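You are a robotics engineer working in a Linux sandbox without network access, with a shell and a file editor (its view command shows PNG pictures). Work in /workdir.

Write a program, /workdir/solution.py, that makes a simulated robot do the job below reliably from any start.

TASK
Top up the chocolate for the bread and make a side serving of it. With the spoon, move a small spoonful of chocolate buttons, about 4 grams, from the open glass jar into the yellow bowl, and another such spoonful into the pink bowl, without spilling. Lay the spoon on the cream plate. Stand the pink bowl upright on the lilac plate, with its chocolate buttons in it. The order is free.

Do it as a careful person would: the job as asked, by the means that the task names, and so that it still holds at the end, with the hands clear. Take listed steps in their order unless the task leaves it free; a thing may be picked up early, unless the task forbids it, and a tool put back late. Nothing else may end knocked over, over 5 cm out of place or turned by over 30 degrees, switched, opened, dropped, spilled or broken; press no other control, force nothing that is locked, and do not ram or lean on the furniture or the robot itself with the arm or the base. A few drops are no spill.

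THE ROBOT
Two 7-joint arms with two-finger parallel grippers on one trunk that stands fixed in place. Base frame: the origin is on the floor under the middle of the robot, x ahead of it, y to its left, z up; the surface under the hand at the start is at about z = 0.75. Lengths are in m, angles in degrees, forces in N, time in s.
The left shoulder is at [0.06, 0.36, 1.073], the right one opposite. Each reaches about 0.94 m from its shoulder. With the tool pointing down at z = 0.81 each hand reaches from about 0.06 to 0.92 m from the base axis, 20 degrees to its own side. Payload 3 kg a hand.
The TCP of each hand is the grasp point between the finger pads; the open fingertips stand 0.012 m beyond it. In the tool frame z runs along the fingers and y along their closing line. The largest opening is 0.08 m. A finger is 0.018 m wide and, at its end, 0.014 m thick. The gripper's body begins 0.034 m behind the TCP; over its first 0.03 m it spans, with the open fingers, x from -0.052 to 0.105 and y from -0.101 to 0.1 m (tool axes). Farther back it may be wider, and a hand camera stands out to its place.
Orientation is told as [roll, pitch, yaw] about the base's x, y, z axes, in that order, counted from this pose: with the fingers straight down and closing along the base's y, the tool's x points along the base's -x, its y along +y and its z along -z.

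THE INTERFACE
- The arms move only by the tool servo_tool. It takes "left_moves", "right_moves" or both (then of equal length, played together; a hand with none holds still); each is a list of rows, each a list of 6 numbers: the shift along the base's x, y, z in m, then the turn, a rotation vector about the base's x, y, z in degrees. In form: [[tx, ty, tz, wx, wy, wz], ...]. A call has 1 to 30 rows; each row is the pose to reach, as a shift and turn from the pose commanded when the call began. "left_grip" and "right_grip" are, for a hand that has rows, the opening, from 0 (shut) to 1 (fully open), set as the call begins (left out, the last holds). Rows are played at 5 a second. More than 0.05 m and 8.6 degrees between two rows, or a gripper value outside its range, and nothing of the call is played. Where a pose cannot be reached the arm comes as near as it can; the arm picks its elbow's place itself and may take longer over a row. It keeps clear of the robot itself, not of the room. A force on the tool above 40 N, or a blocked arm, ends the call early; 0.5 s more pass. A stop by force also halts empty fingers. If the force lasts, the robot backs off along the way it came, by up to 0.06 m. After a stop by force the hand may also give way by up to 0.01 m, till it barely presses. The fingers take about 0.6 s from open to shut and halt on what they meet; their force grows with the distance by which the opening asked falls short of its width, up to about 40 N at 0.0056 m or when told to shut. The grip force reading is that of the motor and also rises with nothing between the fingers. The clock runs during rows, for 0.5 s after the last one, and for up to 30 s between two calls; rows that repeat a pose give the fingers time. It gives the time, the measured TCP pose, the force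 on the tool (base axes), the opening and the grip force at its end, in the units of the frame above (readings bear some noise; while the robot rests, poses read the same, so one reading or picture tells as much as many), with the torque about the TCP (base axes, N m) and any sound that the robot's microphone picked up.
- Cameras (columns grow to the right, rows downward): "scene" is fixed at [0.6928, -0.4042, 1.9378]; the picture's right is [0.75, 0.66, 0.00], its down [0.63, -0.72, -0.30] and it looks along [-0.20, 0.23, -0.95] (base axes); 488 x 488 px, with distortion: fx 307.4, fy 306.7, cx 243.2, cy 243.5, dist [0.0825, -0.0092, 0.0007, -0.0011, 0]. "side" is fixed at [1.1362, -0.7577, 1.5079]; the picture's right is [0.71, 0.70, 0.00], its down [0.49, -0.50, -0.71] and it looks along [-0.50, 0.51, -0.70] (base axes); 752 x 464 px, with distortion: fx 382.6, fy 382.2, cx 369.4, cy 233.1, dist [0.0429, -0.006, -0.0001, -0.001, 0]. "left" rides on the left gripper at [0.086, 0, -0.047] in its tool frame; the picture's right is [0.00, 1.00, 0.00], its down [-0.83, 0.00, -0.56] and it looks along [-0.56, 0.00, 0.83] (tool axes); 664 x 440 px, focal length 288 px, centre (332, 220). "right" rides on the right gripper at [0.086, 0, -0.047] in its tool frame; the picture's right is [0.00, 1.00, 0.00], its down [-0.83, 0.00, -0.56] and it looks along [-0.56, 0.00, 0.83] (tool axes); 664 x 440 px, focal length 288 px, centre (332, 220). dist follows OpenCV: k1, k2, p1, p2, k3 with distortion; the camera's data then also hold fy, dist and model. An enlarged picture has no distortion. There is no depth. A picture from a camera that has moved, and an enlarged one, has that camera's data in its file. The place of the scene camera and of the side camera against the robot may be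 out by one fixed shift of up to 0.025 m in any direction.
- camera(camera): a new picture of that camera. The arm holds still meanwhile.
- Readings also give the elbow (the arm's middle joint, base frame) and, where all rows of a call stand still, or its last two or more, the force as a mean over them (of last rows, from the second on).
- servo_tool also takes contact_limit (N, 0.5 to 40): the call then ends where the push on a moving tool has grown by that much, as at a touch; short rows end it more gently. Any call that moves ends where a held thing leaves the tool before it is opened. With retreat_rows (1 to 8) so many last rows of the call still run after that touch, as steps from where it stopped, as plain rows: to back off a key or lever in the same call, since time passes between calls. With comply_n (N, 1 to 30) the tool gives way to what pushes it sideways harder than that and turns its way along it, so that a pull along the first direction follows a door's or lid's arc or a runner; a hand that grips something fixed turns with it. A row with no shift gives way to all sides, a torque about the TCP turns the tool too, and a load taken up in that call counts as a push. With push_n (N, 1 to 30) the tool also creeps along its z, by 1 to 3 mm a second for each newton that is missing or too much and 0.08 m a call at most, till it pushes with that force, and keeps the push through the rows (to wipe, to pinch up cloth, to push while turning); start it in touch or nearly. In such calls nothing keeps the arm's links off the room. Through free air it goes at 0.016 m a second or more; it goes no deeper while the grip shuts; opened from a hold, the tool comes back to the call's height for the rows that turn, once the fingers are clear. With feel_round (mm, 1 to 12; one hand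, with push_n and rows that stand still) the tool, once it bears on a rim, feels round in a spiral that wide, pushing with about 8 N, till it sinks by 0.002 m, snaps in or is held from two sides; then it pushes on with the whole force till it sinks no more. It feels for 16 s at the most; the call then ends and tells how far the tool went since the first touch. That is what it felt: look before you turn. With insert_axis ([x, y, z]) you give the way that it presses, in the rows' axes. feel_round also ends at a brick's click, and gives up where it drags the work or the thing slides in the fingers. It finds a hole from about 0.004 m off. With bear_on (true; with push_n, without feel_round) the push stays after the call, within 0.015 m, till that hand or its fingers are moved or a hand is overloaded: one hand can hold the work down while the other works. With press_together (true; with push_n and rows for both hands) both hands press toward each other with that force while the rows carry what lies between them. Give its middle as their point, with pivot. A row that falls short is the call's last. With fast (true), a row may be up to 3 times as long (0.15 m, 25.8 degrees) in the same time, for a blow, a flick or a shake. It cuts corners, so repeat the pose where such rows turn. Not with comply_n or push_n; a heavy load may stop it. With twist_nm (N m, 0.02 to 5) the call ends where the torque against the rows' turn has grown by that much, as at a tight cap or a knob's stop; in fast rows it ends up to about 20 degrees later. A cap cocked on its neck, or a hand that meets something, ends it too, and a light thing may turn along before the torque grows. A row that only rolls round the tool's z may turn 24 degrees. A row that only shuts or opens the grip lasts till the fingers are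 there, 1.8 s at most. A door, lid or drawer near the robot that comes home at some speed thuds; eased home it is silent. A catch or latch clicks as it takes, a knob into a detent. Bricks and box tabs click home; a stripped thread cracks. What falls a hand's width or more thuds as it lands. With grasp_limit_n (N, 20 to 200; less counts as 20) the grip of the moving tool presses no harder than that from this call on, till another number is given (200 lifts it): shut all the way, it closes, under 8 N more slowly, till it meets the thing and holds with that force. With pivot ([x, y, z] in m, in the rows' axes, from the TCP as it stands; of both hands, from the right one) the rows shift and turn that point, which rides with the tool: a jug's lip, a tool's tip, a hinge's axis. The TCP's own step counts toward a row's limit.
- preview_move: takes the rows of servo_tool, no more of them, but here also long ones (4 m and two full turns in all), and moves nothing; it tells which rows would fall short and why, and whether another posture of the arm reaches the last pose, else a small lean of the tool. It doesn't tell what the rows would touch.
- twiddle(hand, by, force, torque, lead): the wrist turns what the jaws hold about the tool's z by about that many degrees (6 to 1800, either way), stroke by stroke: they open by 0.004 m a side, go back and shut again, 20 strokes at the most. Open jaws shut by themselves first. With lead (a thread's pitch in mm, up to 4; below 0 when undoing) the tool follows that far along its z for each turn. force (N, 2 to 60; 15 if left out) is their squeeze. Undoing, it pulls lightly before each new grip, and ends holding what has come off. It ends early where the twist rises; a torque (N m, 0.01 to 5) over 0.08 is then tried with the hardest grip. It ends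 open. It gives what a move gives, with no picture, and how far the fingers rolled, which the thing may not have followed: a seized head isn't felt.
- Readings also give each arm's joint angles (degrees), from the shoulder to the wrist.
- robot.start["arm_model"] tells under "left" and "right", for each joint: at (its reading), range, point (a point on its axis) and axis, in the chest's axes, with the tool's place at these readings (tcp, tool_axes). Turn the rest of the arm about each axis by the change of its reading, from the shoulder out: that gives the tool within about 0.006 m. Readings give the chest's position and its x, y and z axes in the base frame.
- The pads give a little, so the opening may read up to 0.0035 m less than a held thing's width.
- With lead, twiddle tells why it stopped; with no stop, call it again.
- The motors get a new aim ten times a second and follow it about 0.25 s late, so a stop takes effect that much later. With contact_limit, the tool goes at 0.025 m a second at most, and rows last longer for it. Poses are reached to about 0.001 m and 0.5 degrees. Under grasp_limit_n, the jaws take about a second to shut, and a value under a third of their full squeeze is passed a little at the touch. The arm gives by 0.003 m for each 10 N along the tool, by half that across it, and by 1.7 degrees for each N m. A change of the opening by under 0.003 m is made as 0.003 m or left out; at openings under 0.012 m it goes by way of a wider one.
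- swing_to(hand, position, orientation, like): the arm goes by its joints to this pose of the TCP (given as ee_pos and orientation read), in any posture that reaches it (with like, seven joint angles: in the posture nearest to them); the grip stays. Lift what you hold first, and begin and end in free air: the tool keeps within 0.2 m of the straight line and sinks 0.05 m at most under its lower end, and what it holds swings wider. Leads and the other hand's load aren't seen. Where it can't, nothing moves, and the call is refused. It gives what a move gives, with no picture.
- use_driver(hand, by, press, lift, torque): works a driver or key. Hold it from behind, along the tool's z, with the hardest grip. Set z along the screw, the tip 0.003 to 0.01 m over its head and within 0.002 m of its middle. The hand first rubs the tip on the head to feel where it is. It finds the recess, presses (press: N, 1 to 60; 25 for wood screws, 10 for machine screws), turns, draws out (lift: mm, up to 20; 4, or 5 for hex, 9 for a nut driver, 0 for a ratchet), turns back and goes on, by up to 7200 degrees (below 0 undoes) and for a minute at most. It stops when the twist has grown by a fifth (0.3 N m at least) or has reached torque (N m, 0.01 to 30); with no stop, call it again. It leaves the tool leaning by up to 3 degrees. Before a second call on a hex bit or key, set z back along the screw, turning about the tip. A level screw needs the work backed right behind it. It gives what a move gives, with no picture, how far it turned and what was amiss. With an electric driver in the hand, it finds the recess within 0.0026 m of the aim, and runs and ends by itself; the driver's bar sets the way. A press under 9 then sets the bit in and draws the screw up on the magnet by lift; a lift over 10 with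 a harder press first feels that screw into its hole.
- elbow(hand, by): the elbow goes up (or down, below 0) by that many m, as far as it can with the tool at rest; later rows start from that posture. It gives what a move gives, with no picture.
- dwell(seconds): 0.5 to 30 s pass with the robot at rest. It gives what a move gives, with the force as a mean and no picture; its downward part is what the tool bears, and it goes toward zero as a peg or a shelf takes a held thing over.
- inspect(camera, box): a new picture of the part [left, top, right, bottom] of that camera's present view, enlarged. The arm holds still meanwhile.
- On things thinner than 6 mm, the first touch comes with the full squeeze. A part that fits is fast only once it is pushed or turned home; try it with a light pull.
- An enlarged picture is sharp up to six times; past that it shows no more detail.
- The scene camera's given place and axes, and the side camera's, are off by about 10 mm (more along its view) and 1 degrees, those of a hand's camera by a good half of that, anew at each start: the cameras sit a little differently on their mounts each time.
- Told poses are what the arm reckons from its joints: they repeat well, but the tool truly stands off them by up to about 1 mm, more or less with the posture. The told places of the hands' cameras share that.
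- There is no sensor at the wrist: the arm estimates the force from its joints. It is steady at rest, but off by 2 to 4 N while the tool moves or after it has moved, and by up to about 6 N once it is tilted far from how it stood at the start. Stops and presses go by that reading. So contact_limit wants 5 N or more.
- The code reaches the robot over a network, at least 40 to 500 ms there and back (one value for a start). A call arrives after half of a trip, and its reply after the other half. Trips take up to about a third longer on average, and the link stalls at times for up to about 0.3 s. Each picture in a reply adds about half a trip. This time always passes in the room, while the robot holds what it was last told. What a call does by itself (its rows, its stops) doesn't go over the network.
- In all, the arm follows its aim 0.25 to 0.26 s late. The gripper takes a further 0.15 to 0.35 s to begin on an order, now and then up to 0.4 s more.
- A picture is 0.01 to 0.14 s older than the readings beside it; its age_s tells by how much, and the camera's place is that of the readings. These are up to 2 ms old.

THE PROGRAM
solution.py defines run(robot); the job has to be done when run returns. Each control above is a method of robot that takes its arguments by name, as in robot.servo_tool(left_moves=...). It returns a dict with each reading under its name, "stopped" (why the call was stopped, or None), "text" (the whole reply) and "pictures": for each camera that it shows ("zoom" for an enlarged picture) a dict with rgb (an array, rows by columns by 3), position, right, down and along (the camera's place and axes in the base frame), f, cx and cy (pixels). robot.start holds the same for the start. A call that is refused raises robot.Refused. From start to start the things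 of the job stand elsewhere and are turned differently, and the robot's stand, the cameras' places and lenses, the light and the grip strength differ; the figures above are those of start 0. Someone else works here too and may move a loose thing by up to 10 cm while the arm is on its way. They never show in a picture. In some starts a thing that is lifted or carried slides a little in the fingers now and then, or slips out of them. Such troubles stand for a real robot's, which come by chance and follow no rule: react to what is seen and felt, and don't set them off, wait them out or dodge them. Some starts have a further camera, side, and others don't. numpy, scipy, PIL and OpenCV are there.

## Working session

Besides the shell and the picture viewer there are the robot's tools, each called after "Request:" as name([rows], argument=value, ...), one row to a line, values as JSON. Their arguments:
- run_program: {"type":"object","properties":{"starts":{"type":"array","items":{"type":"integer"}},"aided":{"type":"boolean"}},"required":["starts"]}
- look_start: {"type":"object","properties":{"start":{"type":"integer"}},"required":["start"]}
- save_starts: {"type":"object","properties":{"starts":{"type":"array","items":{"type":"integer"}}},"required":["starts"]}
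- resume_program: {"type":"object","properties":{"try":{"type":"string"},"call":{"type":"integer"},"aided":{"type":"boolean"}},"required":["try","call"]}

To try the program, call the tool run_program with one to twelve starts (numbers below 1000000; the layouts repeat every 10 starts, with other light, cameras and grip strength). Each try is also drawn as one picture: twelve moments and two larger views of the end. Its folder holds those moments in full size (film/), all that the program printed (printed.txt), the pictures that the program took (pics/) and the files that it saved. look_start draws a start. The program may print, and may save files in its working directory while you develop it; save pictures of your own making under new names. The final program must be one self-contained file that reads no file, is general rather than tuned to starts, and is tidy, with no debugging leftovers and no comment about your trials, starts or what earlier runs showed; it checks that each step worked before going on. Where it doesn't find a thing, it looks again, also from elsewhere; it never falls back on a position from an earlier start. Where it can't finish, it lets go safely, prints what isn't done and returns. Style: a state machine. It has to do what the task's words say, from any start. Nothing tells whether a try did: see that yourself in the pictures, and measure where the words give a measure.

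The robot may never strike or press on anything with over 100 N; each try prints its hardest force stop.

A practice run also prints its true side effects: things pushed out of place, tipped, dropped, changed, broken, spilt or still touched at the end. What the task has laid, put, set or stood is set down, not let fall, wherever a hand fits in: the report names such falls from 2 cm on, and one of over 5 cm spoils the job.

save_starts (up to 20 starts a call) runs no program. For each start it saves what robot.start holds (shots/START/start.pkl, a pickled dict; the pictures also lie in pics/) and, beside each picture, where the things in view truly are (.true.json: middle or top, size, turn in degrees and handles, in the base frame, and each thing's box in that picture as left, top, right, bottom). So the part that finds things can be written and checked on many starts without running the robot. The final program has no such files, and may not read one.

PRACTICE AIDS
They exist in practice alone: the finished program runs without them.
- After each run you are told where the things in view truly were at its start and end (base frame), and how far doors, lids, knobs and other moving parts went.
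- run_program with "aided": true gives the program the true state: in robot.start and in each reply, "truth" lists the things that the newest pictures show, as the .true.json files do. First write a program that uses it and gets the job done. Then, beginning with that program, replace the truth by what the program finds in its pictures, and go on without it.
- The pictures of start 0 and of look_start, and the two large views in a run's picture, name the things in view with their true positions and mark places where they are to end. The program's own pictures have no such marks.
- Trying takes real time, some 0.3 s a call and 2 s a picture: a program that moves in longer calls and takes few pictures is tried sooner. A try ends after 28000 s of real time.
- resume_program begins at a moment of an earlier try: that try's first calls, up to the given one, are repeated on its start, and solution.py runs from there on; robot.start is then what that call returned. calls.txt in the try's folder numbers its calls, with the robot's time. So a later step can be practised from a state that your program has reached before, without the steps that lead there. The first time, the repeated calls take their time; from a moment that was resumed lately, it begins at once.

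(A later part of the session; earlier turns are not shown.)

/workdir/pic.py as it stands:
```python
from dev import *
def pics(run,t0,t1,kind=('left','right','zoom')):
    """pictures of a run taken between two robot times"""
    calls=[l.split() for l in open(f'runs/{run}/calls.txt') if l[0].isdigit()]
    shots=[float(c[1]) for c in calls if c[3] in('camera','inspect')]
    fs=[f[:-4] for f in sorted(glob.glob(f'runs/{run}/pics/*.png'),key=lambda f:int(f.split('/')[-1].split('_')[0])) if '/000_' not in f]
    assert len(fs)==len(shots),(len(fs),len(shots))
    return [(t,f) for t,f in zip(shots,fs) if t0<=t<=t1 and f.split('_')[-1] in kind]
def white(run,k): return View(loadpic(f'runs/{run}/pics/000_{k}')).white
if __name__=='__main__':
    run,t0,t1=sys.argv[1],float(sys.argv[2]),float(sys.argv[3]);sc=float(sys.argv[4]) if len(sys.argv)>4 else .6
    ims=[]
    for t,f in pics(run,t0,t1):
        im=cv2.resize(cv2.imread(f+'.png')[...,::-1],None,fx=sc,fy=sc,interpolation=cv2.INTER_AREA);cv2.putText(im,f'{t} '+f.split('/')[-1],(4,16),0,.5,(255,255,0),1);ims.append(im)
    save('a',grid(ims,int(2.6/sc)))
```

Request:
run_program(starts=[113,114,116,117,110,111,112,115,118,119], aided=true)

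```text
start 113: the program ran to its end; ended at 330 s after 166 calls; force stops 0; side effects: spoon is still touched; picture: runs/029_start113/film.png
truly, at the start (base frame, m): spoon middle [0.465, 0.255, 0.759], turned -113.0 degrees; glass jar middle [0.59, 0.331, 0.804], turned 104.0 degrees; yellow bowl middle [0.467, 0.053, 0.775], turned -36.0 degrees; pink bowl middle [0.345, -0.225, 0.775], turned 123.0 degrees; plate middle [0.555, -0.167, 0.759], turned 16.0 degrees; plate middle [0.739, -0.453, 0.759], turned -98.0 degrees; chocolate chip middle [0.477, 0.068, 0.759], turned -95.0 degrees; chocolate chip middle [0.726, -0.153, 0.765], turned -29.0 degrees; chocolate chip middle [0.459, 0.07, 0.759], turned -36.0 degrees; chocolate chip middle [0.475, 0.054, 0.759], turned -39.0 degrees; chocolate chip middle [0.755, -0.155, 0.777], turned 10.0 degrees; chocolate chip middle [0.484, 0.04, 0.759], turned -74.0 degrees; chocolate chip middle [0.74, 0.023, 0.777], turned -166.0 degrees; chocolate chip middle [0.463, 0.05, 0.759], turned -124.0 degrees; chocolate chip middle [0.44, 0.068, 0.76], turned 21.0 degrees; chocolate chip middle [0.48, 0.031, 0.762], turned -150.0 degrees
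truly, at the end (base frame, m): spoon middle [0.523, 0.141, 0.976], turned -85.0 degrees; glass jar middle [0.59, 0.331, 0.804], turned 104.0 degrees; yellow bowl middle [0.466, 0.053, 0.775], turned -36.0 degrees; pink bowl middle [0.345, -0.225, 0.775], turned 123.0 degrees; plate middle [0.555, -0.167, 0.759], turned 16.0 degrees; plate middle [0.739, -0.453, 0.759], turned -98.0 degrees; chocolate chip middle [0.477, 0.067, 0.759], turned -95.0 degrees; chocolate chip middle [0.459, 0.07, 0.759], turned -36.0 degrees; chocolate chip middle [0.439, 0.067, 0.76], turned 20.0 degrees; chocolate chip middle [0.475, 0.054, 0.759], turned -39.0 degrees; chocolate chip middle [0.463, 0.05, 0.759], turned -124.0 degrees; chocolate chip middle [0.484, 0.04, 0.759], turned -74.0 degrees; chocolate chip middle [0.469, 0.038, 0.759], turned 22.0 degrees; chocolate chip middle [0.444, 0.048, 0.76], turned 29.0 degrees; chocolate chip middle [0.479, 0.031, 0.762], turned -150.0 degrees; chocolate chip middle [0.464, 0.027, 0.769], turned 119.0 degrees
inspect: dropped

start 114: the program ran to its end; ended at 194 s after 119 calls; force stops 0; side effects: spoon is still touched; spoon was dropped, not set down; spoon was let fall 13 cm into its place; picture: runs/029_start114/film.png
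truly, at the start (base frame, m): spoon middle [0.422, 0.238, 0.759], turned 89.0 degrees; glass jar middle [0.667, 0.27, 0.804], turned 103.0 degrees; yellow bowl middle [0.636, -0.08, 0.775], turned -84.0 degrees; pink bowl middle [0.38, -0.028, 0.775], turned 36.0 degrees; plate middle [0.504, -0.297, 0.759], turned -120.0 degrees; plate middle [0.783, -0.358, 0.759], turned 128.0 degrees; chocolate chip middle [0.79, 0.073, 0.777], turned -166.0 degrees; chocolate chip middle [0.806, 0.078, 0.777], turned 117.0 degrees; chocolate chip middle [0.801, 0.071, 0.779], turned -147.0 degrees; chocolate chip middle [0.775, 0.058, 0.766], turned 155.0 degrees; chocolate chip middle [0.823, 0.111, 0.765], turned 127.0 degrees; chocolate chip middle [0.822, 0.086, 0.777], turned 97.0 degrees; chocolate chip middle [0.813, 0.068, 0.777], turned 141.0 degrees; chocolate chip middle [0.792, 0.047, 0.777], turned 85.0 degrees; chocolate chip middle [0.775, 0.047, 0.766], turned -94.0 degrees; chocolate chip middle [0.803, 0.057, 0.777], turned 18.0 degrees
truly, at the end (base frame, m): spoon middle [0.525, 0.134, 0.981], turned -86.0 degrees; glass jar middle [0.667, 0.27, 0.804], turned 103.0 degrees; yellow bowl middle [0.636, -0.08, 0.775], turned -84.0 degrees; pink bowl middle [0.38, -0.028, 0.775], turned 36.0 degrees; plate middle [0.504, -0.297, 0.759], turned -120.0 degrees; plate middle [0.783, -0.358, 0.759], turned 128.0 degrees; chocolate chip middle [0.629, -0.05, 0.76], turned -27.0 degrees; chocolate chip middle [0.618, -0.067, 0.76], turned -19.0 degrees; chocolate chip middle [0.608, -0.072, 0.76], turned -44.0 degrees; chocolate chip middle [0.643, -0.063, 0.759], turned -84.0 degrees; chocolate chip middle [0.608, -0.083, 0.76], turned -179.0 degrees; chocolate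 chip middle [0.6, -0.094, 0.767], turned -121.0 degrees; chocolate chip middle [0.608, -0.091, 0.764], turned -12.0 degrees; chocolate chip middle [0.632, -0.079, 0.759], turned -172.0 degrees; chocolate chip middle [0.616, -0.095, 0.769], turned 72.0 degrees; chocolate chip middle [0.611, -0.104, 0.773], turned -19.0 degrees
inspect: dropped

start 116: the program ran to its end; ended at 213 s after 118 calls; force stops 0; side effects: spoon is still touched; spoon was dropped, not set down; spoon was let fall 21 cm into its place; picture: runs/029_start116/film.png
truly, at the start (base frame, m): spoon middle [0.433, 0.225, 0.759], turned -28.0 degrees; glass jar middle [0.557, 0.454, 0.804], turned 107.0 degrees; yellow bowl middle [0.617, 0.018, 0.775], turned 88.0 degrees; pink bowl middle [0.442, 0.033, 0.775], turned 55.0 degrees; plate middle [0.471, -0.264, 0.759], turned 39.0 degrees; plate middle [0.75, -0.299, 0.759], turned 18.0 degrees; chocolate chip middle [0.62, -0.013, 0.76], turned 145.0 degrees; chocolate chip middle [0.726, -0.053, 0.765], turned -29.0 degrees; chocolate chip middle [0.755, -0.055, 0.777], turned 10.0 degrees; chocolate chip middle [0.607, 0.002, 0.759], turned 88.0 degrees; chocolate chip middle [0.633, 0.002, 0.76], turned 154.0 degrees; chocolate chip middle [0.774, -0.061, 0.779], turned -80.0 degrees; chocolate chip middle [0.766, -0.054, 0.777], turned 96.0 degrees; chocolate chip middle [0.644, 0.006, 0.76], turned 128.0 degrees; chocolate chip middle [0.599, 0.018, 0.759], turned 29.0 degrees; chocolate chip middle [0.621, 0.016, 0.759], turned 0.0 degrees
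truly, at the end (base frame, m): spoon middle [0.526, 0.133, 0.984], turned -85.0 degrees; glass jar middle [0.557, 0.454, 0.804], turned 107.0 degrees; yellow bowl middle [0.617, 0.018, 0.775], turned 88.0 degrees; pink bowl middle [0.442, 0.033, 0.775], turned 55.0 degrees; plate middle [0.471, -0.264, 0.759], turned 39.0 degrees; plate middle [0.75, -0.299, 0.759], turned 18.0 degrees; chocolate chip middle [0.626, 0.049, 0.76], turned 157.0 degrees; chocolate chip middle [0.618, 0.039, 0.759], turned 50.0 degrees; chocolate chip middle [0.628, 0.04, 0.762], turned -26.0 degrees; chocolate chip middle [0.645, 0.038, 0.773], turned 153.0 degrees; chocolate chip middle [0.638, 0.043, 0.759], turned 9.0 degrees; chocolate chip middle [0.639, 0.03, 0.769], turned -115.0 degrees; chocolate chip middle [0.646, 0.04, 0.763], turned -91.0 degrees; chocolate chip middle [0.611, 0.024, 0.759], turned 85.0 degrees; chocolate chip middle [0.599, 0.018, 0.759], turned 29.0 degrees; chocolate chip middle [0.627, 0.028, 0.759], turned 147.0 degrees
inspect: dropped

start 117: the program ran to its end; ended at 273 s after 155 calls; force stops 0; side effects: spoon is still touched; spoon was dropped, not set down; spoon was let fall 19 cm into its place; picture: runs/029_start117/film.png
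truly, at the start (base frame, m): spoon middle [0.416, 0.23, 0.759], turned 18.0 degrees; glass jar middle [0.678, 0.238, 0.804], turned 34.0 degrees; yellow bowl middle [0.632, -0.018, 0.775], turned -44.0 degrees; pink bowl middle [0.388, -0.086, 0.775], turned 39.0 degrees; plate middle [0.452, -0.317, 0.759], turned 123.0 degrees; plate middle [0.935, -0.288, 0.759], turned -3.0 degrees; chocolate chip middle [0.607, 0.001, 0.76], turned 13.0 degrees; chocolate chip middle [0.627, 0.0, 0.759], turned -44.0 degrees; chocolate chip middle [0.644, -0.005, 0.759], turned -103.0 degrees; chocolate chip middle [0.628, -0.053, 0.773], turned 21.0 degrees; chocolate chip middle [0.61, -0.019, 0.76], turned 21.0 degrees; chocolate chip middle [0.614, -0.052, 0.767], turned -81.0 degrees; chocolate chip middle [0.628, -0.02, 0.759], turned -132.0 degrees; chocolate chip middle [0.641, -0.018, 0.759], turned -47.0 degrees; chocolate chip middle [0.605, -0.03, 0.76], turned -4.0 degrees; chocolate chip middle [0.79, 0.073, 0.777], turned -166.0 degrees
truly, at the end (base frame, m): spoon middle [0.525, 0.135, 0.982], turned -85.0 degrees; glass jar middle [0.678, 0.238, 0.804], turned 34.0 degrees; yellow bowl middle [0.632, -0.018, 0.775], turned -44.0 degrees; pink bowl middle [0.388, -0.086, 0.775], turned 39.0 degrees; plate middle [0.452, -0.317, 0.759], turned 123.0 degrees; plate middle [0.935, -0.288, 0.759], turned -3.0 degrees; chocolate chip middle [0.607, 0.001, 0.76], turned 13.0 degrees; chocolate chip middle [0.627, 0.0, 0.759], turned -44.0 degrees; chocolate chip middle [0.61, -0.019, 0.76], turned 21.0 degrees; chocolate chip middle [0.644, -0.005, 0.759], turned -103.0 degrees; chocolate chip middle [0.605, -0.03, 0.76], turned -4.0 degrees; chocolate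 chip middle [0.628, -0.02, 0.759], turned -132.0 degrees; chocolate chip middle [0.641, -0.018, 0.759], turned -47.0 degrees; chocolate chip middle [0.612, -0.039, 0.76], turned -139.0 degrees; chocolate chip middle [0.633, -0.033, 0.759], turned 14.0 degrees; chocolate chip middle [0.626, -0.043, 0.769], turned 112.0 degrees
fetch_spoon: the spoon is not in the fingers
inspect: dropped

start 110: the program ran to its end; ended at 221 s after 129 calls; force stops 0; side effects: spoon is still touched; spoon was dropped, not set down; spoon was let fall 16 cm into its place; picture: runs/029_start110/film.png
truly, at the start (base frame, m): spoon middle [0.529, 0.21, 0.759], turned 92.0 degrees; glass jar middle [0.648, 0.356, 0.804], turned 43.0 degrees; yellow bowl middle [0.664, -0.089, 0.775], turned 168.0 degrees; pink bowl middle [0.392, -0.055, 0.775], turned 50.0 degrees; plate middle [0.453, -0.373, 0.759], turned 118.0 degrees; plate middle [0.891, -0.424, 0.759], turned -126.0 degrees; chocolate chip middle [0.661, -0.107, 0.759], turned 109.0 degrees; chocolate chip middle [0.643, -0.085, 0.759], turned 130.0 degrees; chocolate chip middle [0.657, -0.094, 0.759], turned 165.0 degrees; chocolate chip middle [0.644, -0.075, 0.762], turned 54.0 degrees; chocolate chip middle [0.649, -0.058, 0.773], turned -127.0 degrees; chocolate chip middle [0.656, -0.077, 0.759], turned -134.0 degrees; chocolate chip middle [0.643, -0.064, 0.759], turned 89.0 degrees; chocolate chip middle [0.656, -0.065, 0.769], turned -35.0 degrees; chocolate chip middle [0.678, -0.102, 0.759], turned 168.0 degrees; chocolate chip middle [0.666, -0.085, 0.759], turned 80.0 degrees
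truly, at the end (base frame, m): spoon middle [0.524, 0.133, 0.983], turned -85.0 degrees; glass jar middle [0.648, 0.356, 0.804], turned 43.0 degrees; yellow bowl middle [0.664, -0.089, 0.775], turned 168.0 degrees; pink bowl middle [0.392, -0.055, 0.775], turned 50.0 degrees; plate middle [0.453, -0.373, 0.759], turned 118.0 degrees; plate middle [0.891, -0.424, 0.759], turned -126.0 degrees; chocolate chip middle [0.649, -0.058, 0.773], turned -127.0 degrees; chocolate chip middle [0.661, -0.05, 0.767], turned 132.0 degrees; chocolate chip middle [0.647, -0.057, 0.763], turned -11.0 degrees; chocolate chip middle [0.656, -0.065, 0.769], turned -35.0 degrees; chocolate chip middle [0.662, -0.059, 0.764], turned -120.0 degrees; chocolate chip middle [0.643, -0.064, 0.759], turned 89.0 degrees; chocolate chip middle [0.635, -0.075, 0.76], turned -123.0 degrees; chocolate chip middle [0.654, -0.069, 0.759], turned 128.0 degrees; chocolate chip middle [0.644, -0.075, 0.762], turned 54.0 degrees; chocolate chip middle [0.669, -0.061, 0.76], turned 73.0 degrees
hand_over: dropped

start 111: the program ran to its end; ended at 202 s after 111 calls; force stops 0; side effects: spoon is still touched; spoon was dropped, not set down; spoon was let fall 16 cm into its place; picture: runs/029_start111/film.png
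truly, at the start (base frame, m): spoon middle [0.406, 0.185, 0.759], turned -21.0 degrees; glass jar middle [0.64, 0.45, 0.804], turned 99.0 degrees; yellow bowl middle [0.606, 0.036, 0.775], turned -90.0 degrees; pink bowl middle [0.353, 0.005, 0.775], turned 24.0 degrees; plate middle [0.435, -0.343, 0.759], turned -14.0 degrees; plate middle [0.851, -0.228, 0.759], turned 88.0 degrees; chocolate chip middle [0.74, 0.123, 0.777], turned -166.0 degrees; chocolate chip middle [0.756, 0.128, 0.777], turned 117.0 degrees; chocolate chip middle [0.751, 0.121, 0.779], turned -147.0 degrees; chocolate chip middle [0.773, 0.161, 0.765], turned 127.0 degrees; chocolate chip middle [0.772, 0.136, 0.777], turned 97.0 degrees; chocolate chip middle [0.725, 0.108, 0.766], turned 155.0 degrees; chocolate chip middle [0.763, 0.118, 0.777], turned 141.0 degrees; chocolate chip middle [0.753, 0.106, 0.777], turned 18.0 degrees; chocolate chip middle [0.602, 0.067, 0.76], turned -33.0 degrees; chocolate chip middle [0.742, 0.097, 0.777], turned 84.0 degrees
truly, at the end (base frame, m): spoon middle [0.526, 0.133, 0.982], turned -84.0 degrees; glass jar middle [0.64, 0.45, 0.804], turned 99.0 degrees; yellow bowl middle [0.608, 0.037, 0.775], turned -90.0 degrees; pink bowl middle [0.353, 0.005, 0.775], turned 24.0 degrees; plate middle [0.435, -0.343, 0.759], turned -14.0 degrees; plate middle [0.851, -0.228, 0.759], turned 88.0 degrees; chocolate chip middle [0.603, 0.067, 0.76], turned -35.0 degrees; chocolate chip middle [0.58, 0.048, 0.76], turned -50.0 degrees; chocolate chip middle [0.591, 0.052, 0.76], turned -25.0 degrees; chocolate chip middle [0.57, 0.028, 0.766], turned -127.0 degrees; chocolate chip middle [0.579, 0.037, 0.76], turned 177.0 degrees; chocolate chip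 middle [0.579, 0.029, 0.764], turned -14.0 degrees; chocolate chip middle [0.616, 0.053, 0.759], turned -90.0 degrees; chocolate chip middle [0.586, 0.024, 0.769], turned 63.0 degrees; chocolate chip middle [0.602, 0.038, 0.759], turned -178.0 degrees; chocolate chip middle [0.571, 0.018, 0.766], turned -159.0 degrees
hand_over: dropped

start 112: the program ran to its end; ended at 336 s after 202 calls; force stops 0; side effects: spoon is still touched; spoon was dropped, not set down; spoon was let fall 17 cm into its place; picture: runs/029_start112/film.png
truly, at the start (base frame, m): spoon middle [0.381, 0.19, 0.759], turned -61.0 degrees; glass jar middle [0.535, 0.208, 0.804], turned 140.0 degrees; yellow bowl middle [0.556, -0.063, 0.775], turned -90.0 degrees; pink bowl middle [0.395, -0.054, 0.775], turned -11.0 degrees; plate middle [0.453, -0.443, 0.759], turned -93.0 degrees; plate middle [0.752, -0.362, 0.759], turned -119.0 degrees; chocolate chip middle [0.676, -0.152, 0.765], turned -29.0 degrees; chocolate chip middle [0.705, -0.154, 0.777], turned 10.0 degrees; chocolate chip middle [0.528, -0.084, 0.773], turned -26.0 degrees; chocolate chip middle [0.548, -0.095, 0.76], turned -21.0 degrees; chocolate chip middle [0.724, -0.161, 0.779], turned -80.0 degrees; chocolate chip middle [0.716, -0.154, 0.777], turned 96.0 degrees; chocolate chip middle [0.535, -0.089, 0.759], turned -169.0 degrees; chocolate chip middle [0.546, -0.086, 0.762], turned 156.0 degrees; chocolate chip middle [0.735, -0.172, 0.777], turned -63.0 degrees; chocolate chip middle [0.534, -0.077, 0.769], turned 67.0 degrees
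truly, at the end (base frame, m): spoon middle [0.525, 0.132, 0.983], turned -84.0 degrees; glass jar middle [0.535, 0.208, 0.804], turned 140.0 degrees; yellow bowl middle [0.556, -0.065, 0.775], turned -89.0 degrees; pink bowl middle [0.395, -0.054, 0.775], turned -11.0 degrees; plate middle [0.453, -0.443, 0.759], turned -93.0 degrees; plate middle [0.752, -0.362, 0.759], turned -119.0 degrees; chocolate chip middle [0.69, 0.023, 0.777], turned -166.0 degrees; chocolate chip middle [0.552, -0.035, 0.76], turned -32.0 degrees; chocolate chip middle [0.706, 0.028, 0.777], turned 117.0 degrees; chocolate chip middle [0.701, 0.021, 0.779], turned -147.0 degrees; chocolate chip middle [0.723, 0.061, 0.765], turned 127.0 degrees; chocolate chip middle [0.675, 0.008, 0.766], turned 155.0 degrees; chocolate chip middle [0.722, 0.036, 0.777], turned 97.0 degrees; chocolate chip middle [0.539, -0.05, 0.76], turned -24.0 degrees; chocolate chip middle [0.675, -0.003, 0.766], turned -94.0 degrees; chocolate chip middle [0.713, 0.018, 0.777], turned 141.0 degrees
fetch_spoon: the spoon is not in the fingers
hand_over: dropped

start 115: the program ran to its end; ended at 205 s after 124 calls; force stops 0; side effects: spoon is still touched; spoon was dropped, not set down; spoon was let fall 14 cm into its place; picture: runs/029_start115/film.png
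truly, at the start (base frame, m): spoon middle [0.342, 0.181, 0.759], turned -79.0 degrees; glass jar middle [0.703, 0.314, 0.804], turned 52.0 degrees; yellow bowl middle [0.61, 0.012, 0.775], turned 59.0 degrees; pink bowl middle [0.388, -0.092, 0.775], turned -95.0 degrees; plate middle [0.458, -0.313, 0.759], turned 154.0 degrees; plate middle [0.767, -0.453, 0.759], turned 3.0 degrees; chocolate chip middle [0.74, 0.073, 0.777], turned -166.0 degrees; chocolate chip middle [0.756, 0.078, 0.777], turned 117.0 degrees; chocolate chip middle [0.751, 0.071, 0.779], turned -147.0 degrees; chocolate chip middle [0.772, 0.086, 0.777], turned 97.0 degrees; chocolate chip middle [0.763, 0.068, 0.777], turned 141.0 degrees; chocolate chip middle [0.773, 0.111, 0.765], turned 127.0 degrees; chocolate chip middle [0.753, 0.057, 0.777], turned 18.0 degrees; chocolate chip middle [0.773, 0.067, 0.779], turned 137.0 degrees; chocolate chip middle [0.725, 0.058, 0.766], turned 155.0 degrees; chocolate chip middle [0.742, 0.047, 0.777], turned 85.0 degrees
truly, at the end (base frame, m): spoon middle [0.526, 0.133, 0.982], turned -85.0 degrees; glass jar middle [0.703, 0.314, 0.804], turned 52.0 degrees; yellow bowl middle [0.61, 0.012, 0.775], turned 59.0 degrees; pink bowl middle [0.388, -0.092, 0.775], turned -95.0 degrees; plate middle [0.458, -0.313, 0.759], turned 154.0 degrees; plate middle [0.767, -0.453, 0.759], turned 3.0 degrees; chocolate chip middle [0.594, 0.021, 0.759], turned 0.0 degrees; chocolate chip middle [0.621, 0.03, 0.759], turned 21.0 degrees; chocolate chip middle [0.633, 0.035, 0.76], turned 128.0 degrees; chocolate chip middle [0.608, 0.02, 0.759], turned 55.0 degrees; chocolate chip middle [0.63, 0.026, 0.762], turned -55.0 degrees; chocolate chip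 middle [0.644, 0.016, 0.773], turned 124.0 degrees; chocolate chip middle [0.624, 0.016, 0.759], turned 117.0 degrees; chocolate chip middle [0.594, 0.003, 0.759], turned 59.0 degrees; chocolate chip middle [0.64, 0.023, 0.759], turned -20.0 degrees; chocolate chip middle [0.636, 0.012, 0.769], turned -145.0 degrees
inspect: dropped

start 118: the program ran to its end; ended at 440 s after 218 calls; force stops 0; side effects: spoon is still touched; picture: runs/029_start118/film.png
truly, at the start (base frame, m): spoon middle [0.373, 0.258, 0.759], turned 49.0 degrees; glass jar middle [0.582, 0.299, 0.804], turned -87.0 degrees; yellow bowl middle [0.556, -0.014, 0.775], turned -90.0 degrees; pink bowl middle [0.293, -0.049, 0.775], turned -49.0 degrees; plate middle [0.4, -0.367, 0.759], turned 43.0 degrees; plate middle [0.81, -0.365, 0.759], turned -64.0 degrees; chocolate chip middle [0.552, 0.017, 0.76], turned -33.0 degrees; chocolate chip middle [0.539, 0.002, 0.76], turned -25.0 degrees; chocolate chip middle [0.528, -0.003, 0.76], turned -50.0 degrees; chocolate chip middle [0.565, 0.003, 0.759], turned -90.0 degrees; chocolate chip middle [0.518, -0.025, 0.767], turned -122.0 degrees; chocolate chip middle [0.526, -0.022, 0.764], turned -18.0 degrees; chocolate chip middle [0.534, -0.027, 0.769], turned 67.0 degrees; chocolate chip middle [0.528, -0.034, 0.773], turned -26.0 degrees; chocolate chip middle [0.527, -0.014, 0.76], turned 175.0 degrees; chocolate chip middle [0.552, -0.012, 0.759], turned -179.0 degrees
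truly, at the end (base frame, m): spoon middle [0.527, 0.132, 0.983], turned -85.0 degrees; glass jar middle [0.582, 0.299, 0.804], turned -87.0 degrees; yellow bowl middle [0.573, -0.031, 0.775], turned -90.0 degrees; pink bowl middle [0.293, -0.049, 0.775], turned -49.0 degrees; plate middle [0.4, -0.367, 0.759], turned 43.0 degrees; plate middle [0.81, -0.365, 0.759], turned -64.0 degrees; chocolate chip middle [0.69, 0.073, 0.777], turned -166.0 degrees; chocolate chip middle [0.706, 0.078, 0.777], turned 117.0 degrees; chocolate chip middle [0.675, 0.058, 0.766], turned 155.0 degrees; chocolate chip middle [0.701, 0.071, 0.779], turned -147.0 degrees; chocolate chip middle [0.575, -0.002, 0.759], turned -105.0 degrees; chocolate chip middle [0.564, -0.006, 0.76], turned -13.0 degrees; chocolate chip middle [0.675, 0.047, 0.766], turned -94.0 degrees; chocolate chip middle [0.722, 0.086, 0.777], turned 97.0 degrees; chocolate chip middle [0.723, 0.111, 0.765], turned 127.0 degrees; chocolate chip middle [0.692, 0.047, 0.777], turned 84.0 degrees
inspect: dropped

start 119: the program ran to its end; ended at 208 s after 121 calls; force stops 0; side effects: spoon is still touched; spoon was dropped, not set down; spoon was let fall 21 cm into its place; picture: runs/029_start119/film.png
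truly, at the start (base frame, m): spoon middle [0.317, 0.321, 0.759], turned 104.0 degrees; glass jar middle [0.592, 0.412, 0.804], turned 34.0 degrees; yellow bowl middle [0.454, -0.023, 0.775], turned 88.0 degrees; pink bowl middle [0.409, 0.129, 0.775], turned 179.0 degrees; plate middle [0.34, -0.28, 0.759], turned 37.0 degrees; plate middle [0.634, -0.408, 0.759], turned -52.0 degrees; lid middle [0.8, 0.45, 0.763], turned -90.0 degrees; chocolate chip middle [0.705, -0.105, 0.777], turned 10.0 degrees; chocolate chip middle [0.676, -0.103, 0.765], turned -29.0 degrees; chocolate chip middle [0.697, -0.07, 0.777], turned 155.0 degrees; chocolate chip middle [0.724, -0.111, 0.779], turned -80.0 degrees; chocolate chip middle [0.716, -0.104, 0.777], turned 96.0 degrees; chocolate chip middle [0.713, -0.09, 0.777], turned 98.0 degrees; chocolate chip middle [0.708, -0.079, 0.777], turned -22.0 degrees; chocolate chip middle [0.735, -0.122, 0.777], turned -63.0 degrees; chocolate chip middle [0.721, -0.081, 0.776], turned -49.0 degrees
truly, at the end (base frame, m): spoon middle [0.526, 0.133, 0.983], turned -84.0 degrees; glass jar middle [0.592, 0.412, 0.804], turned 34.0 degrees; yellow bowl middle [0.454, -0.023, 0.775], turned 88.0 degrees; pink bowl middle [0.409, 0.129, 0.775], turned 179.0 degrees; plate middle [0.34, -0.28, 0.759], turned 37.0 degrees; plate middle [0.634, -0.408, 0.759], turned -52.0 degrees; chocolate chip middle [0.482, -0.003, 0.773], turned 153.0 degrees; chocolate chip middle [0.69, 0.073, 0.777], turned -166.0 degrees; chocolate chip middle [0.463, 0.008, 0.76], turned 157.0 degrees; chocolate chip middle [0.483, -0.001, 0.763], turned -91.0 degrees; chocolate chip middle [0.706, 0.078, 0.777], turned 117.0 degrees; chocolate chip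 middle [0.675, 0.058, 0.766], turned 155.0 degrees; chocolate chip middle [0.475, 0.002, 0.759], turned 9.0 degrees; chocolate chip middle [0.701, 0.071, 0.779], turned -147.0 degrees; chocolate chip middle [0.465, -0.001, 0.762], turned -26.0 degrees; chocolate chip middle [0.476, -0.011, 0.769], turned -116.0 degrees
inspect: dropped
```

```bash
cd /workdir && for d in runs/029_*; do echo "== $d"; grep -vE "^   fit|moved\?|counts" $d/log.txt | sed -n '/DROP/,$p' | cut -c1-130; done
```

```text
== runs/029_start110
100 DROP meet [0.53, 0.075, 0.935]
103 hand_over !! Trouble('dropped') 0.08 0.0295
116 recover -> choose cpu 0.0
   SIDE 3 up 0.171
   SIDE 3 DOWN 0.041
144 fetch_spoon -> choose cpu 3.3
   SIDE 3 up 0.173
   SIDE 3 DOWN 0.057
188 fetch_spoon -> choose cpu 3.2 right (0.014, 180, False) 0.0053
210 hand_over -> choose cpu 0.2 left (-0.077, None, False) 0.0028
221 inspect -> scoop cpu 0.7 0 {'yellow bowl': 0, 'pink bowl': 0} slip [2.4, -0.7, -1.8, -0.6, -2.2, 0.1] d 0.0175 0.0028
RECOVERED
== runs/029_start111
106 DROP meet [0.53, 0.075, 0.934]
108 hand_over !! Trouble('dropped') 0.0801 0.0297
122 recover -> choose cpu 0.0
   SIDE 3 up 0.172
   SIDE 3 DOWN 0.027
166 fetch_spoon -> choose cpu 3.4 right (0.014, 180, False) 0.0054
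190 hand_over -> choose cpu 0.2 left (-0.077, None, False) 0.0027
201 inspect -> scoop cpu 0.7 0 {'yellow bowl': 0, 'pink bowl': 0} slip [2.4, -0.6, -1.8, -0.7, -1.7, 1.1] d 0.0175 0.0027
RECOVERED
== runs/029_start112
244 DROP meet [0.529, 0.074, 0.935]
247 hand_over !! Trouble('dropped') 0.0798 0.0297
260 recover -> choose cpu 0.0
   SIDE 3 up 0.117
   SIDE 3 DOWN 0.028
304 fetch_spoon -> choose cpu 4.8 right (0.014, 180, False) 0.0055
325 hand_over -> choose cpu 0.2 left (-0.077, None, False) 0.0027
336 inspect -> scoop cpu 0.9 0 {'yellow bowl': 0, 'pink bowl': 0} slip [2.5, -1.4, -2.5, -0.3, -1.7, 0.6] d 0.0175 0.0027
RECOVERED
== runs/029_start113
122 DROP show [0.525, 0.135, 0.974]
124 inspect !! Trouble('dropped') 0.0299 0.0801
138 recover -> choose cpu 0.0
   SIDE 3 up 0.056
   SIDE 3 DOWN 0.214
176 fetch_spoon -> choose cpu 3.4 left (-0.07, 0, True) 0.0117
198 shift_spoon -> choose cpu 0.9
   SIDE 3 up 0.037
   SIDE 3 DOWN 0.125
233 fetch_spoon -> choose cpu 3.6
   SIDE 3 up 0.053
   SIDE 3 DOWN 0.194
278 fetch_spoon -> choose cpu 4.0 right (-0.008, 180, True) 0.007
306 hand_over -> choose cpu 0.3 left (-0.077, None, False) 0.0026
329 inspect -> scoop cpu 0.9 0 {'yellow bowl': 0, 'pink bowl': 0} slip [-6.5, -0.8, -1.9, -0.1, 3.0, 0.0] d 0.0175 0.0026
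RECOVERED
== runs/029_start114
109 DROP show [0.524, 0.134, 0.974]
111 inspect !! Trouble('dropped') 0.0296 0.08
124 recover -> choose cpu 0.0
   SIDE 3 up 0.159
   SIDE 3 DOWN 0.067
163 fetch_spoon -> choose cpu 3.4 right (0.014, 180, False) 0.0055
184 hand_over -> choose cpu 0.2 left (-0.077, None, False) 0.0029
194 inspect -> scoop cpu 0.8 0 {'yellow bowl': 0, 'pink bowl': 0} slip [0.6, 0.1, -2.1, -0.4, -1.4, -0.3] d 0.0175 0.0029
RECOVERED
== runs/029_start115
118 DROP show [0.525, 0.134, 0.973]
120 inspect !! Trouble('dropped') 0.0298 0.0797
132 recover -> choose cpu 0.0
   SIDE 3 up 0.14
   SIDE 3 DOWN 0.051
174 fetch_spoon -> choose cpu 3.3 right (0.014, 180, False) 0.0053
194 hand_over -> choose cpu 0.2 left (-0.077, None, False) 0.0027
204 inspect -> scoop cpu 0.7 0 {'yellow bowl': 0, 'pink bowl': 0} slip [1.2, 1.4, -1.5, -0.6, -1.9, -0.4] d 0.0175 0.0027
RECOVERED
== runs/029_start116
118 DROP show [0.525, 0.135, 0.974]
120 inspect !! Trouble('dropped') 0.0298 0.08
134 recover -> choose cpu 0.0
   SIDE 3 up 0.197
   SIDE 3 DOWN 0.028
178 fetch_spoon -> choose cpu 3.1 right (0.014, 180, False) 0.0051
201 hand_over -> choose cpu 0.2 left (-0.077, None, False) 0.0026
213 inspect -> scoop cpu 0.7 0 {'yellow bowl': 0, 'pink bowl': 0} slip [1.7, 0.7, -1.6, 0.1, -1.9, 0.6] d 0.0175 0.0026
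RECOVERED
== runs/029_start117
180 DROP show [0.525, 0.135, 0.973]
183 inspect !! Trouble('dropped') 0.0297 0.0797
196 recover -> choose cpu 0.0
   SIDE 3 up 0.203
   SIDE 3 DOWN 0.054
240 fetch_spoon -> choose cpu 3.5 right (0.014, 180, False) 0.0056
261 hand_over -> choose cpu 0.2 left (-0.077, None, False) 0.0027
272 inspect -> scoop cpu 0.7 0 {'yellow bowl': 0, 'pink bowl': 0} slip [0.5, -0.1, -1.8, -0.3, -1.5, 0.0] d 0.0175 0.0027
RECOVERED
== runs/029_start118
126 DROP show [0.525, 0.134, 0.973]
128 inspect !! Trouble('dropped') 0.0298 0.0798
143 recover -> choose cpu 0.0
   SIDE 3 up 0.025
   SIDE 3 DOWN 0.142
175 fetch_spoon -> choose cpu 3.5
   SIDE 3 up 0.049
   SIDE 3 DOWN 0.163
205 fetch_spoon -> choose cpu 3.1
   SIDE 3 up 0.043
   SIDE 3 DOWN 0.166
239 fetch_spoon -> choose cpu 3.1
   SIDE 3 up 0.051
   SIDE 3 DOWN 0.165
279 fetch_spoon -> choose cpu 3.1
   SIDE 3 up 0.05
   SIDE 3 DOWN 0.164
328 fetch_spoon -> choose cpu 4.0 left (-0.04, 0, True) 0.0098
351 shift_spoon -> choose cpu 0.6
   SIDE 3 up 0.062
   SIDE 3 DOWN 0.223
390 fetch_spoon -> choose cpu 3.8 right (-0.008, 180, True) 0.0074
415 hand_over -> choose cpu 0.3 left (-0.077, None, False) 0.0027
439 inspect -> scoop cpu 0.9 0 {'yellow bowl': 0, 'pink bowl': 0} slip [3.7, 0.8, -1.7, -1.3, -2.8, 0.5] d 0.0175 0.0027
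RECOVERED
== runs/029_start119
117 DROP show [0.524, 0.135, 0.973]
119 inspect !! Trouble('dropped') 0.0295 0.0799
132 recover -> choose cpu 0.0
   SIDE 3 up 0.162
   SIDE 3 DOWN 0.033
175 fetch_spoon -> choose cpu 3.2 right (0.014, 180, False) 0.0055
197 hand_over -> choose cpu 0.2 left (-0.077, None, False) 0.0026
208 inspect -> scoop cpu 0.8 0 {'yellow bowl': 0, 'pink bowl': 0} slip [1.8, -1.8, -2.0, -0.7, -1.9, 1.2] d 0.0175 0.0026
RECOVERED
```

```bash
cd /workdir && for s in 118 113 110; do echo == $s; sed -n '/DROP/,$p' runs/029_start$s/log.txt | grep -vE "moved\?|counts" | cut -c1-70 | tr '\n' '|' | sed 's/   fit//g' ; echo; done; sed -n '1,/DROP/p' runs/029_start112/log.txt | grep -vE "moved\?|counts" | cut -c1-110 | tr '\n' '|'; python pic.py 029_start118 143 210 0.5
```

```text
== 118
126 DROP show [0.525, 0.134, 0.973]|128 inspect !! Trouble('dropped') 0.0298 0.0798|143 recover -> choose cpu 0.0| 1 up 0.02| 1 up 0.14| 1 DOWN 0.01| 1 DOWN 0.14| 3 up 0.02|   SIDE 3 up 0.025| 3 DOWN 0.14|   SIDE 3 DOWN 0.142| 1 DOWN 0.11| 1 DOWN 0.11|175 fetch_spoon -> choose cpu 3.5| 1 up 0.21| 1 up 0.21| 1 DOWN 0.19| 1 DOWN 0.19| 3 up 0.05|   SIDE 3 up 0.049| 3 DOWN 0.16|   SIDE 3 DOWN 0.163| 1 DOWN 0.09| 1 DOWN 0.12|205 fetch_spoon -> choose cpu 3.1| 1 up 0.2| 1 up 0.21| 1 DOWN 0.16| 1 DOWN 0.17| 3 up 0.04|   SIDE 3 up 0.043| 3 DOWN 0.17|   SIDE 3 DOWN 0.166| 1 DOWN 0.08| 1 DOWN 0.09|239 fetch_spoon -> choose cpu 3.1| 1 up 0.22| 1 up 0.22| 1 DOWN 0.18| 1 DOWN 0.18| 3 up 0.05|   SIDE 3 up 0.051| 3 DOWN 0.16|   SIDE 3 DOWN 0.165| 1 DOWN 0.08| 1 DOWN 0.12|279 fetch_spoon -> choose cpu 3.1| 1 up 0.21| 1 up 0.21| 1 DOWN 0.2| 1 DOWN 0.2| 3 up 0.05|   SIDE 3 up 0.05| 3 DOWN 0.16|   SIDE 3 DOWN 0.164| 1 DOWN 0.27| 1 DOWN 0.26|328 fetch_spoon -> choose cpu 4.0 left (-0.04, 0, True)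 0.0098|351 shift_spoon -> choose cpu 0.6| 1 up 0.25| 1 up 0.25| 1 DOWN 0.26| 1 DOWN 0.26| 3 up 0.06|   SIDE 3 up 0.062| 3 DOWN 0.22|   SIDE 3 DOWN 0.223| 1 DOWN 0.23| 1 DOWN 0.19|390 fetch_spoon -> choose cpu 3.8 right (-0.008, 180, True) 0.0074|415 hand_over -> choose cpu 0.3 left (-0.077, None, False) 0.0027| 3 up 0.42|439 inspect -> scoop cpu 0.9 0 {'yellow bowl': 0, 'pink bowl': 0} slip|RECOVERED|
== 113
122 DROP show [0.525, 0.135, 0.974]|124 inspect !! Trouble('dropped') 0.0299 0.0801|138 recover -> choose cpu 0.0| 1 up -0.0| 1 up 0.14| 1 DOWN -0.0| 1 DOWN 0.23| 3 up 0.06|   SIDE 3 up 0.056| 3 DOWN 0.21|   SIDE 3 DOWN 0.214| 1 DOWN 0.22| 1 DOWN 0.22|176 fetch_spoon -> choose cpu 3.4 left (-0.07, 0, True) 0.0117|198 shift_spoon -> choose cpu 0.9| 1 up 0.14| 1 up 0.14| 1 DOWN 0.13| 1 DOWN 0.14| 3 up 0.04|   SIDE 3 up 0.037| 3 DOWN 0.13|   SIDE 3 DOWN 0.125| 1 DOWN -0.0|233 fetch_spoon -> choose cpu 3.6| 1 up -0.0| 1 up 0.15| 1 DOWN -0.0| 1 DOWN 0.15| 3 up 0.05|   SIDE 3 up 0.053| 3 DOWN 0.19|   SIDE 3 DOWN 0.194| 1 DOWN 0.27| 1 DOWN 0.27|278 fetch_spoon -> choose cpu 4.0 right (-0.008, 180, True) 0.007|306 hand_over -> choose cpu 0.3 left (-0.077, None, False) 0.0026| 3 up 0.42|329 inspect -> scoop cpu 0.9 0 {'yellow bowl': 0, 'pink bowl': 0} slip|RECOVERED|
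== 110
100 DROP meet [0.53, 0.075, 0.935]|103 hand_over !! Trouble('dropped') 0.08 0.0295|116 recover -> choose cpu 0.0| 1 up 0.01| 1 up 0.22| 1 DOWN 0.01| 1 DOWN 0.2| 3 up 0.17|   SIDE 3 up 0.171| 3 DOWN 0.04|   SIDE 3 DOWN 0.041| 1 up 0.14| 1 up 0.13|144 fetch_spoon -> choose cpu 3.3| 1 up 0.23| 1 up 0.23| 1 DOWN 0.23| 1 DOWN 0.23| 3 up 0.17|   SIDE 3 up 0.173| 3 DOWN 0.06|   SIDE 3 DOWN 0.057| 1 up 0.14| 1 up 0.15|188 fetch_spoon -> choose cpu 3.2 right (0.014, 180, False) 0.0053|210 hand_over -> choose cpu 0.2 left (-0.077, None, False) 0.0028| 3 up 0.42|221 inspect -> scoop cpu 0.7 0 {'yellow bowl': 0, 'pink bowl': 0} slip|RECOVERED|
64 survey -> choose cpu 6.5|   fit 1 up 0.31|   fit 1 up 0.31|   fit 1 up 0.34|   fit 1 up 0.32|82 fetch_spoon -> choose cpu 1.5 left (-0.012, 0, False) 0.0077|105 shift_spoon -> choose cpu 0.7|   fit 1 up 0.25|   fit 1 up 0.25|   fit 1 up 0.29|   fit 1 up 0.28|124 fetch_spoon !! Trouble('the spoon is not in the fingers') 0.0798 0.0|138 recover -> choose cpu 0.0|   fit 1 up -0.0|   fit 1 up 0.04|   fit 1 up 0.02|   fit 1 DOWN -0.0|   fit 1 DOWN 0.04|   fit 1 DOWN 0.03|   fit 1 up -0.02|   fit 1 DOWN -0.01|   fit 1 up 0.3|   fit 1 up 0.3|   fit 1 DOWN 0.11|   fit 1 DOWN 0.24|   fit 3 up 0.21|   SIDE 3 up 0.214|   fit 3 DOWN 0.05|   SIDE 3 DOWN 0.046|   fit 1 up 0.29|239 fetch_spoon -> choose cpu 14.8 right (0.014, 0, False) 0.0057|244 DROP meet [0.529, 0.074, 0.935]|
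```

View /workdir/v/a.png

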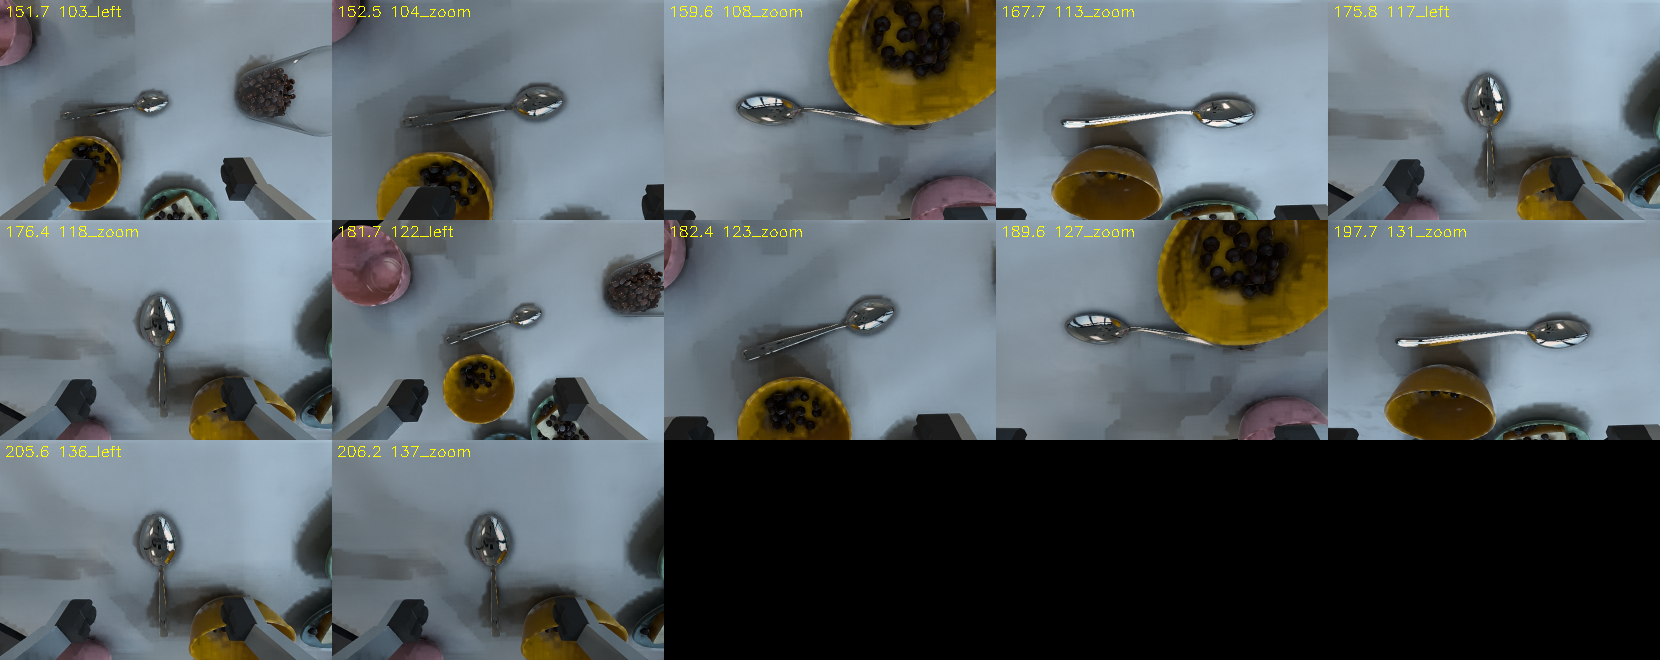

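```bash
cd /workdir && python pic.py 029_start112 105 240 0.42; sed -n 1,400p runs/029_start112/calls.txt | awk '$0 ~ /./' | sed -n '60,100p' | cut -c1-150
```

```text
60 91.5 s servo_tool
61 94.0 s servo_tool
62 96.2 s servo_tool
63 98.5 s servo_tool
64 100.5 s servo_tool
65 102.3 s servo_tool
66 104.8 s servo_tool
67 106.1 s servo_tool
68 110.0 s swing_to
69 112.2 s swing_to
70 112.4 s camera
71 112.8 s inspect
72 115.2 s swing_to
73 116.4 s servo_tool
74 116.5 s camera
75 116.9 s inspect
76 119.0 s servo_tool
77 120.8 s servo_tool
78 122.9 s servo_tool
79 124.5 s servo_tool
80 126.2 s servo_tool
81 128.2 s servo_tool
82 130.0 s servo_tool
83 132.5 s servo_tool
84 133.3 s servo_tool
85 135.0 s servo_tool
86 136.2 s servo_tool
87 137.8 s servo_tool
88 138.9 s servo_tool
89 140.7 s swing_to
90 140.8 s camera
91 141.2 s inspect
92 144.4 s swing_to
93 144.5 s camera
94 147.3 s swing_to
95 147.4 s camera
96 150.9 s swing_to
97 151.0 s camera
98 154.2 s swing_to
99 156.5 s swing_to
100 156.7 s camera
```

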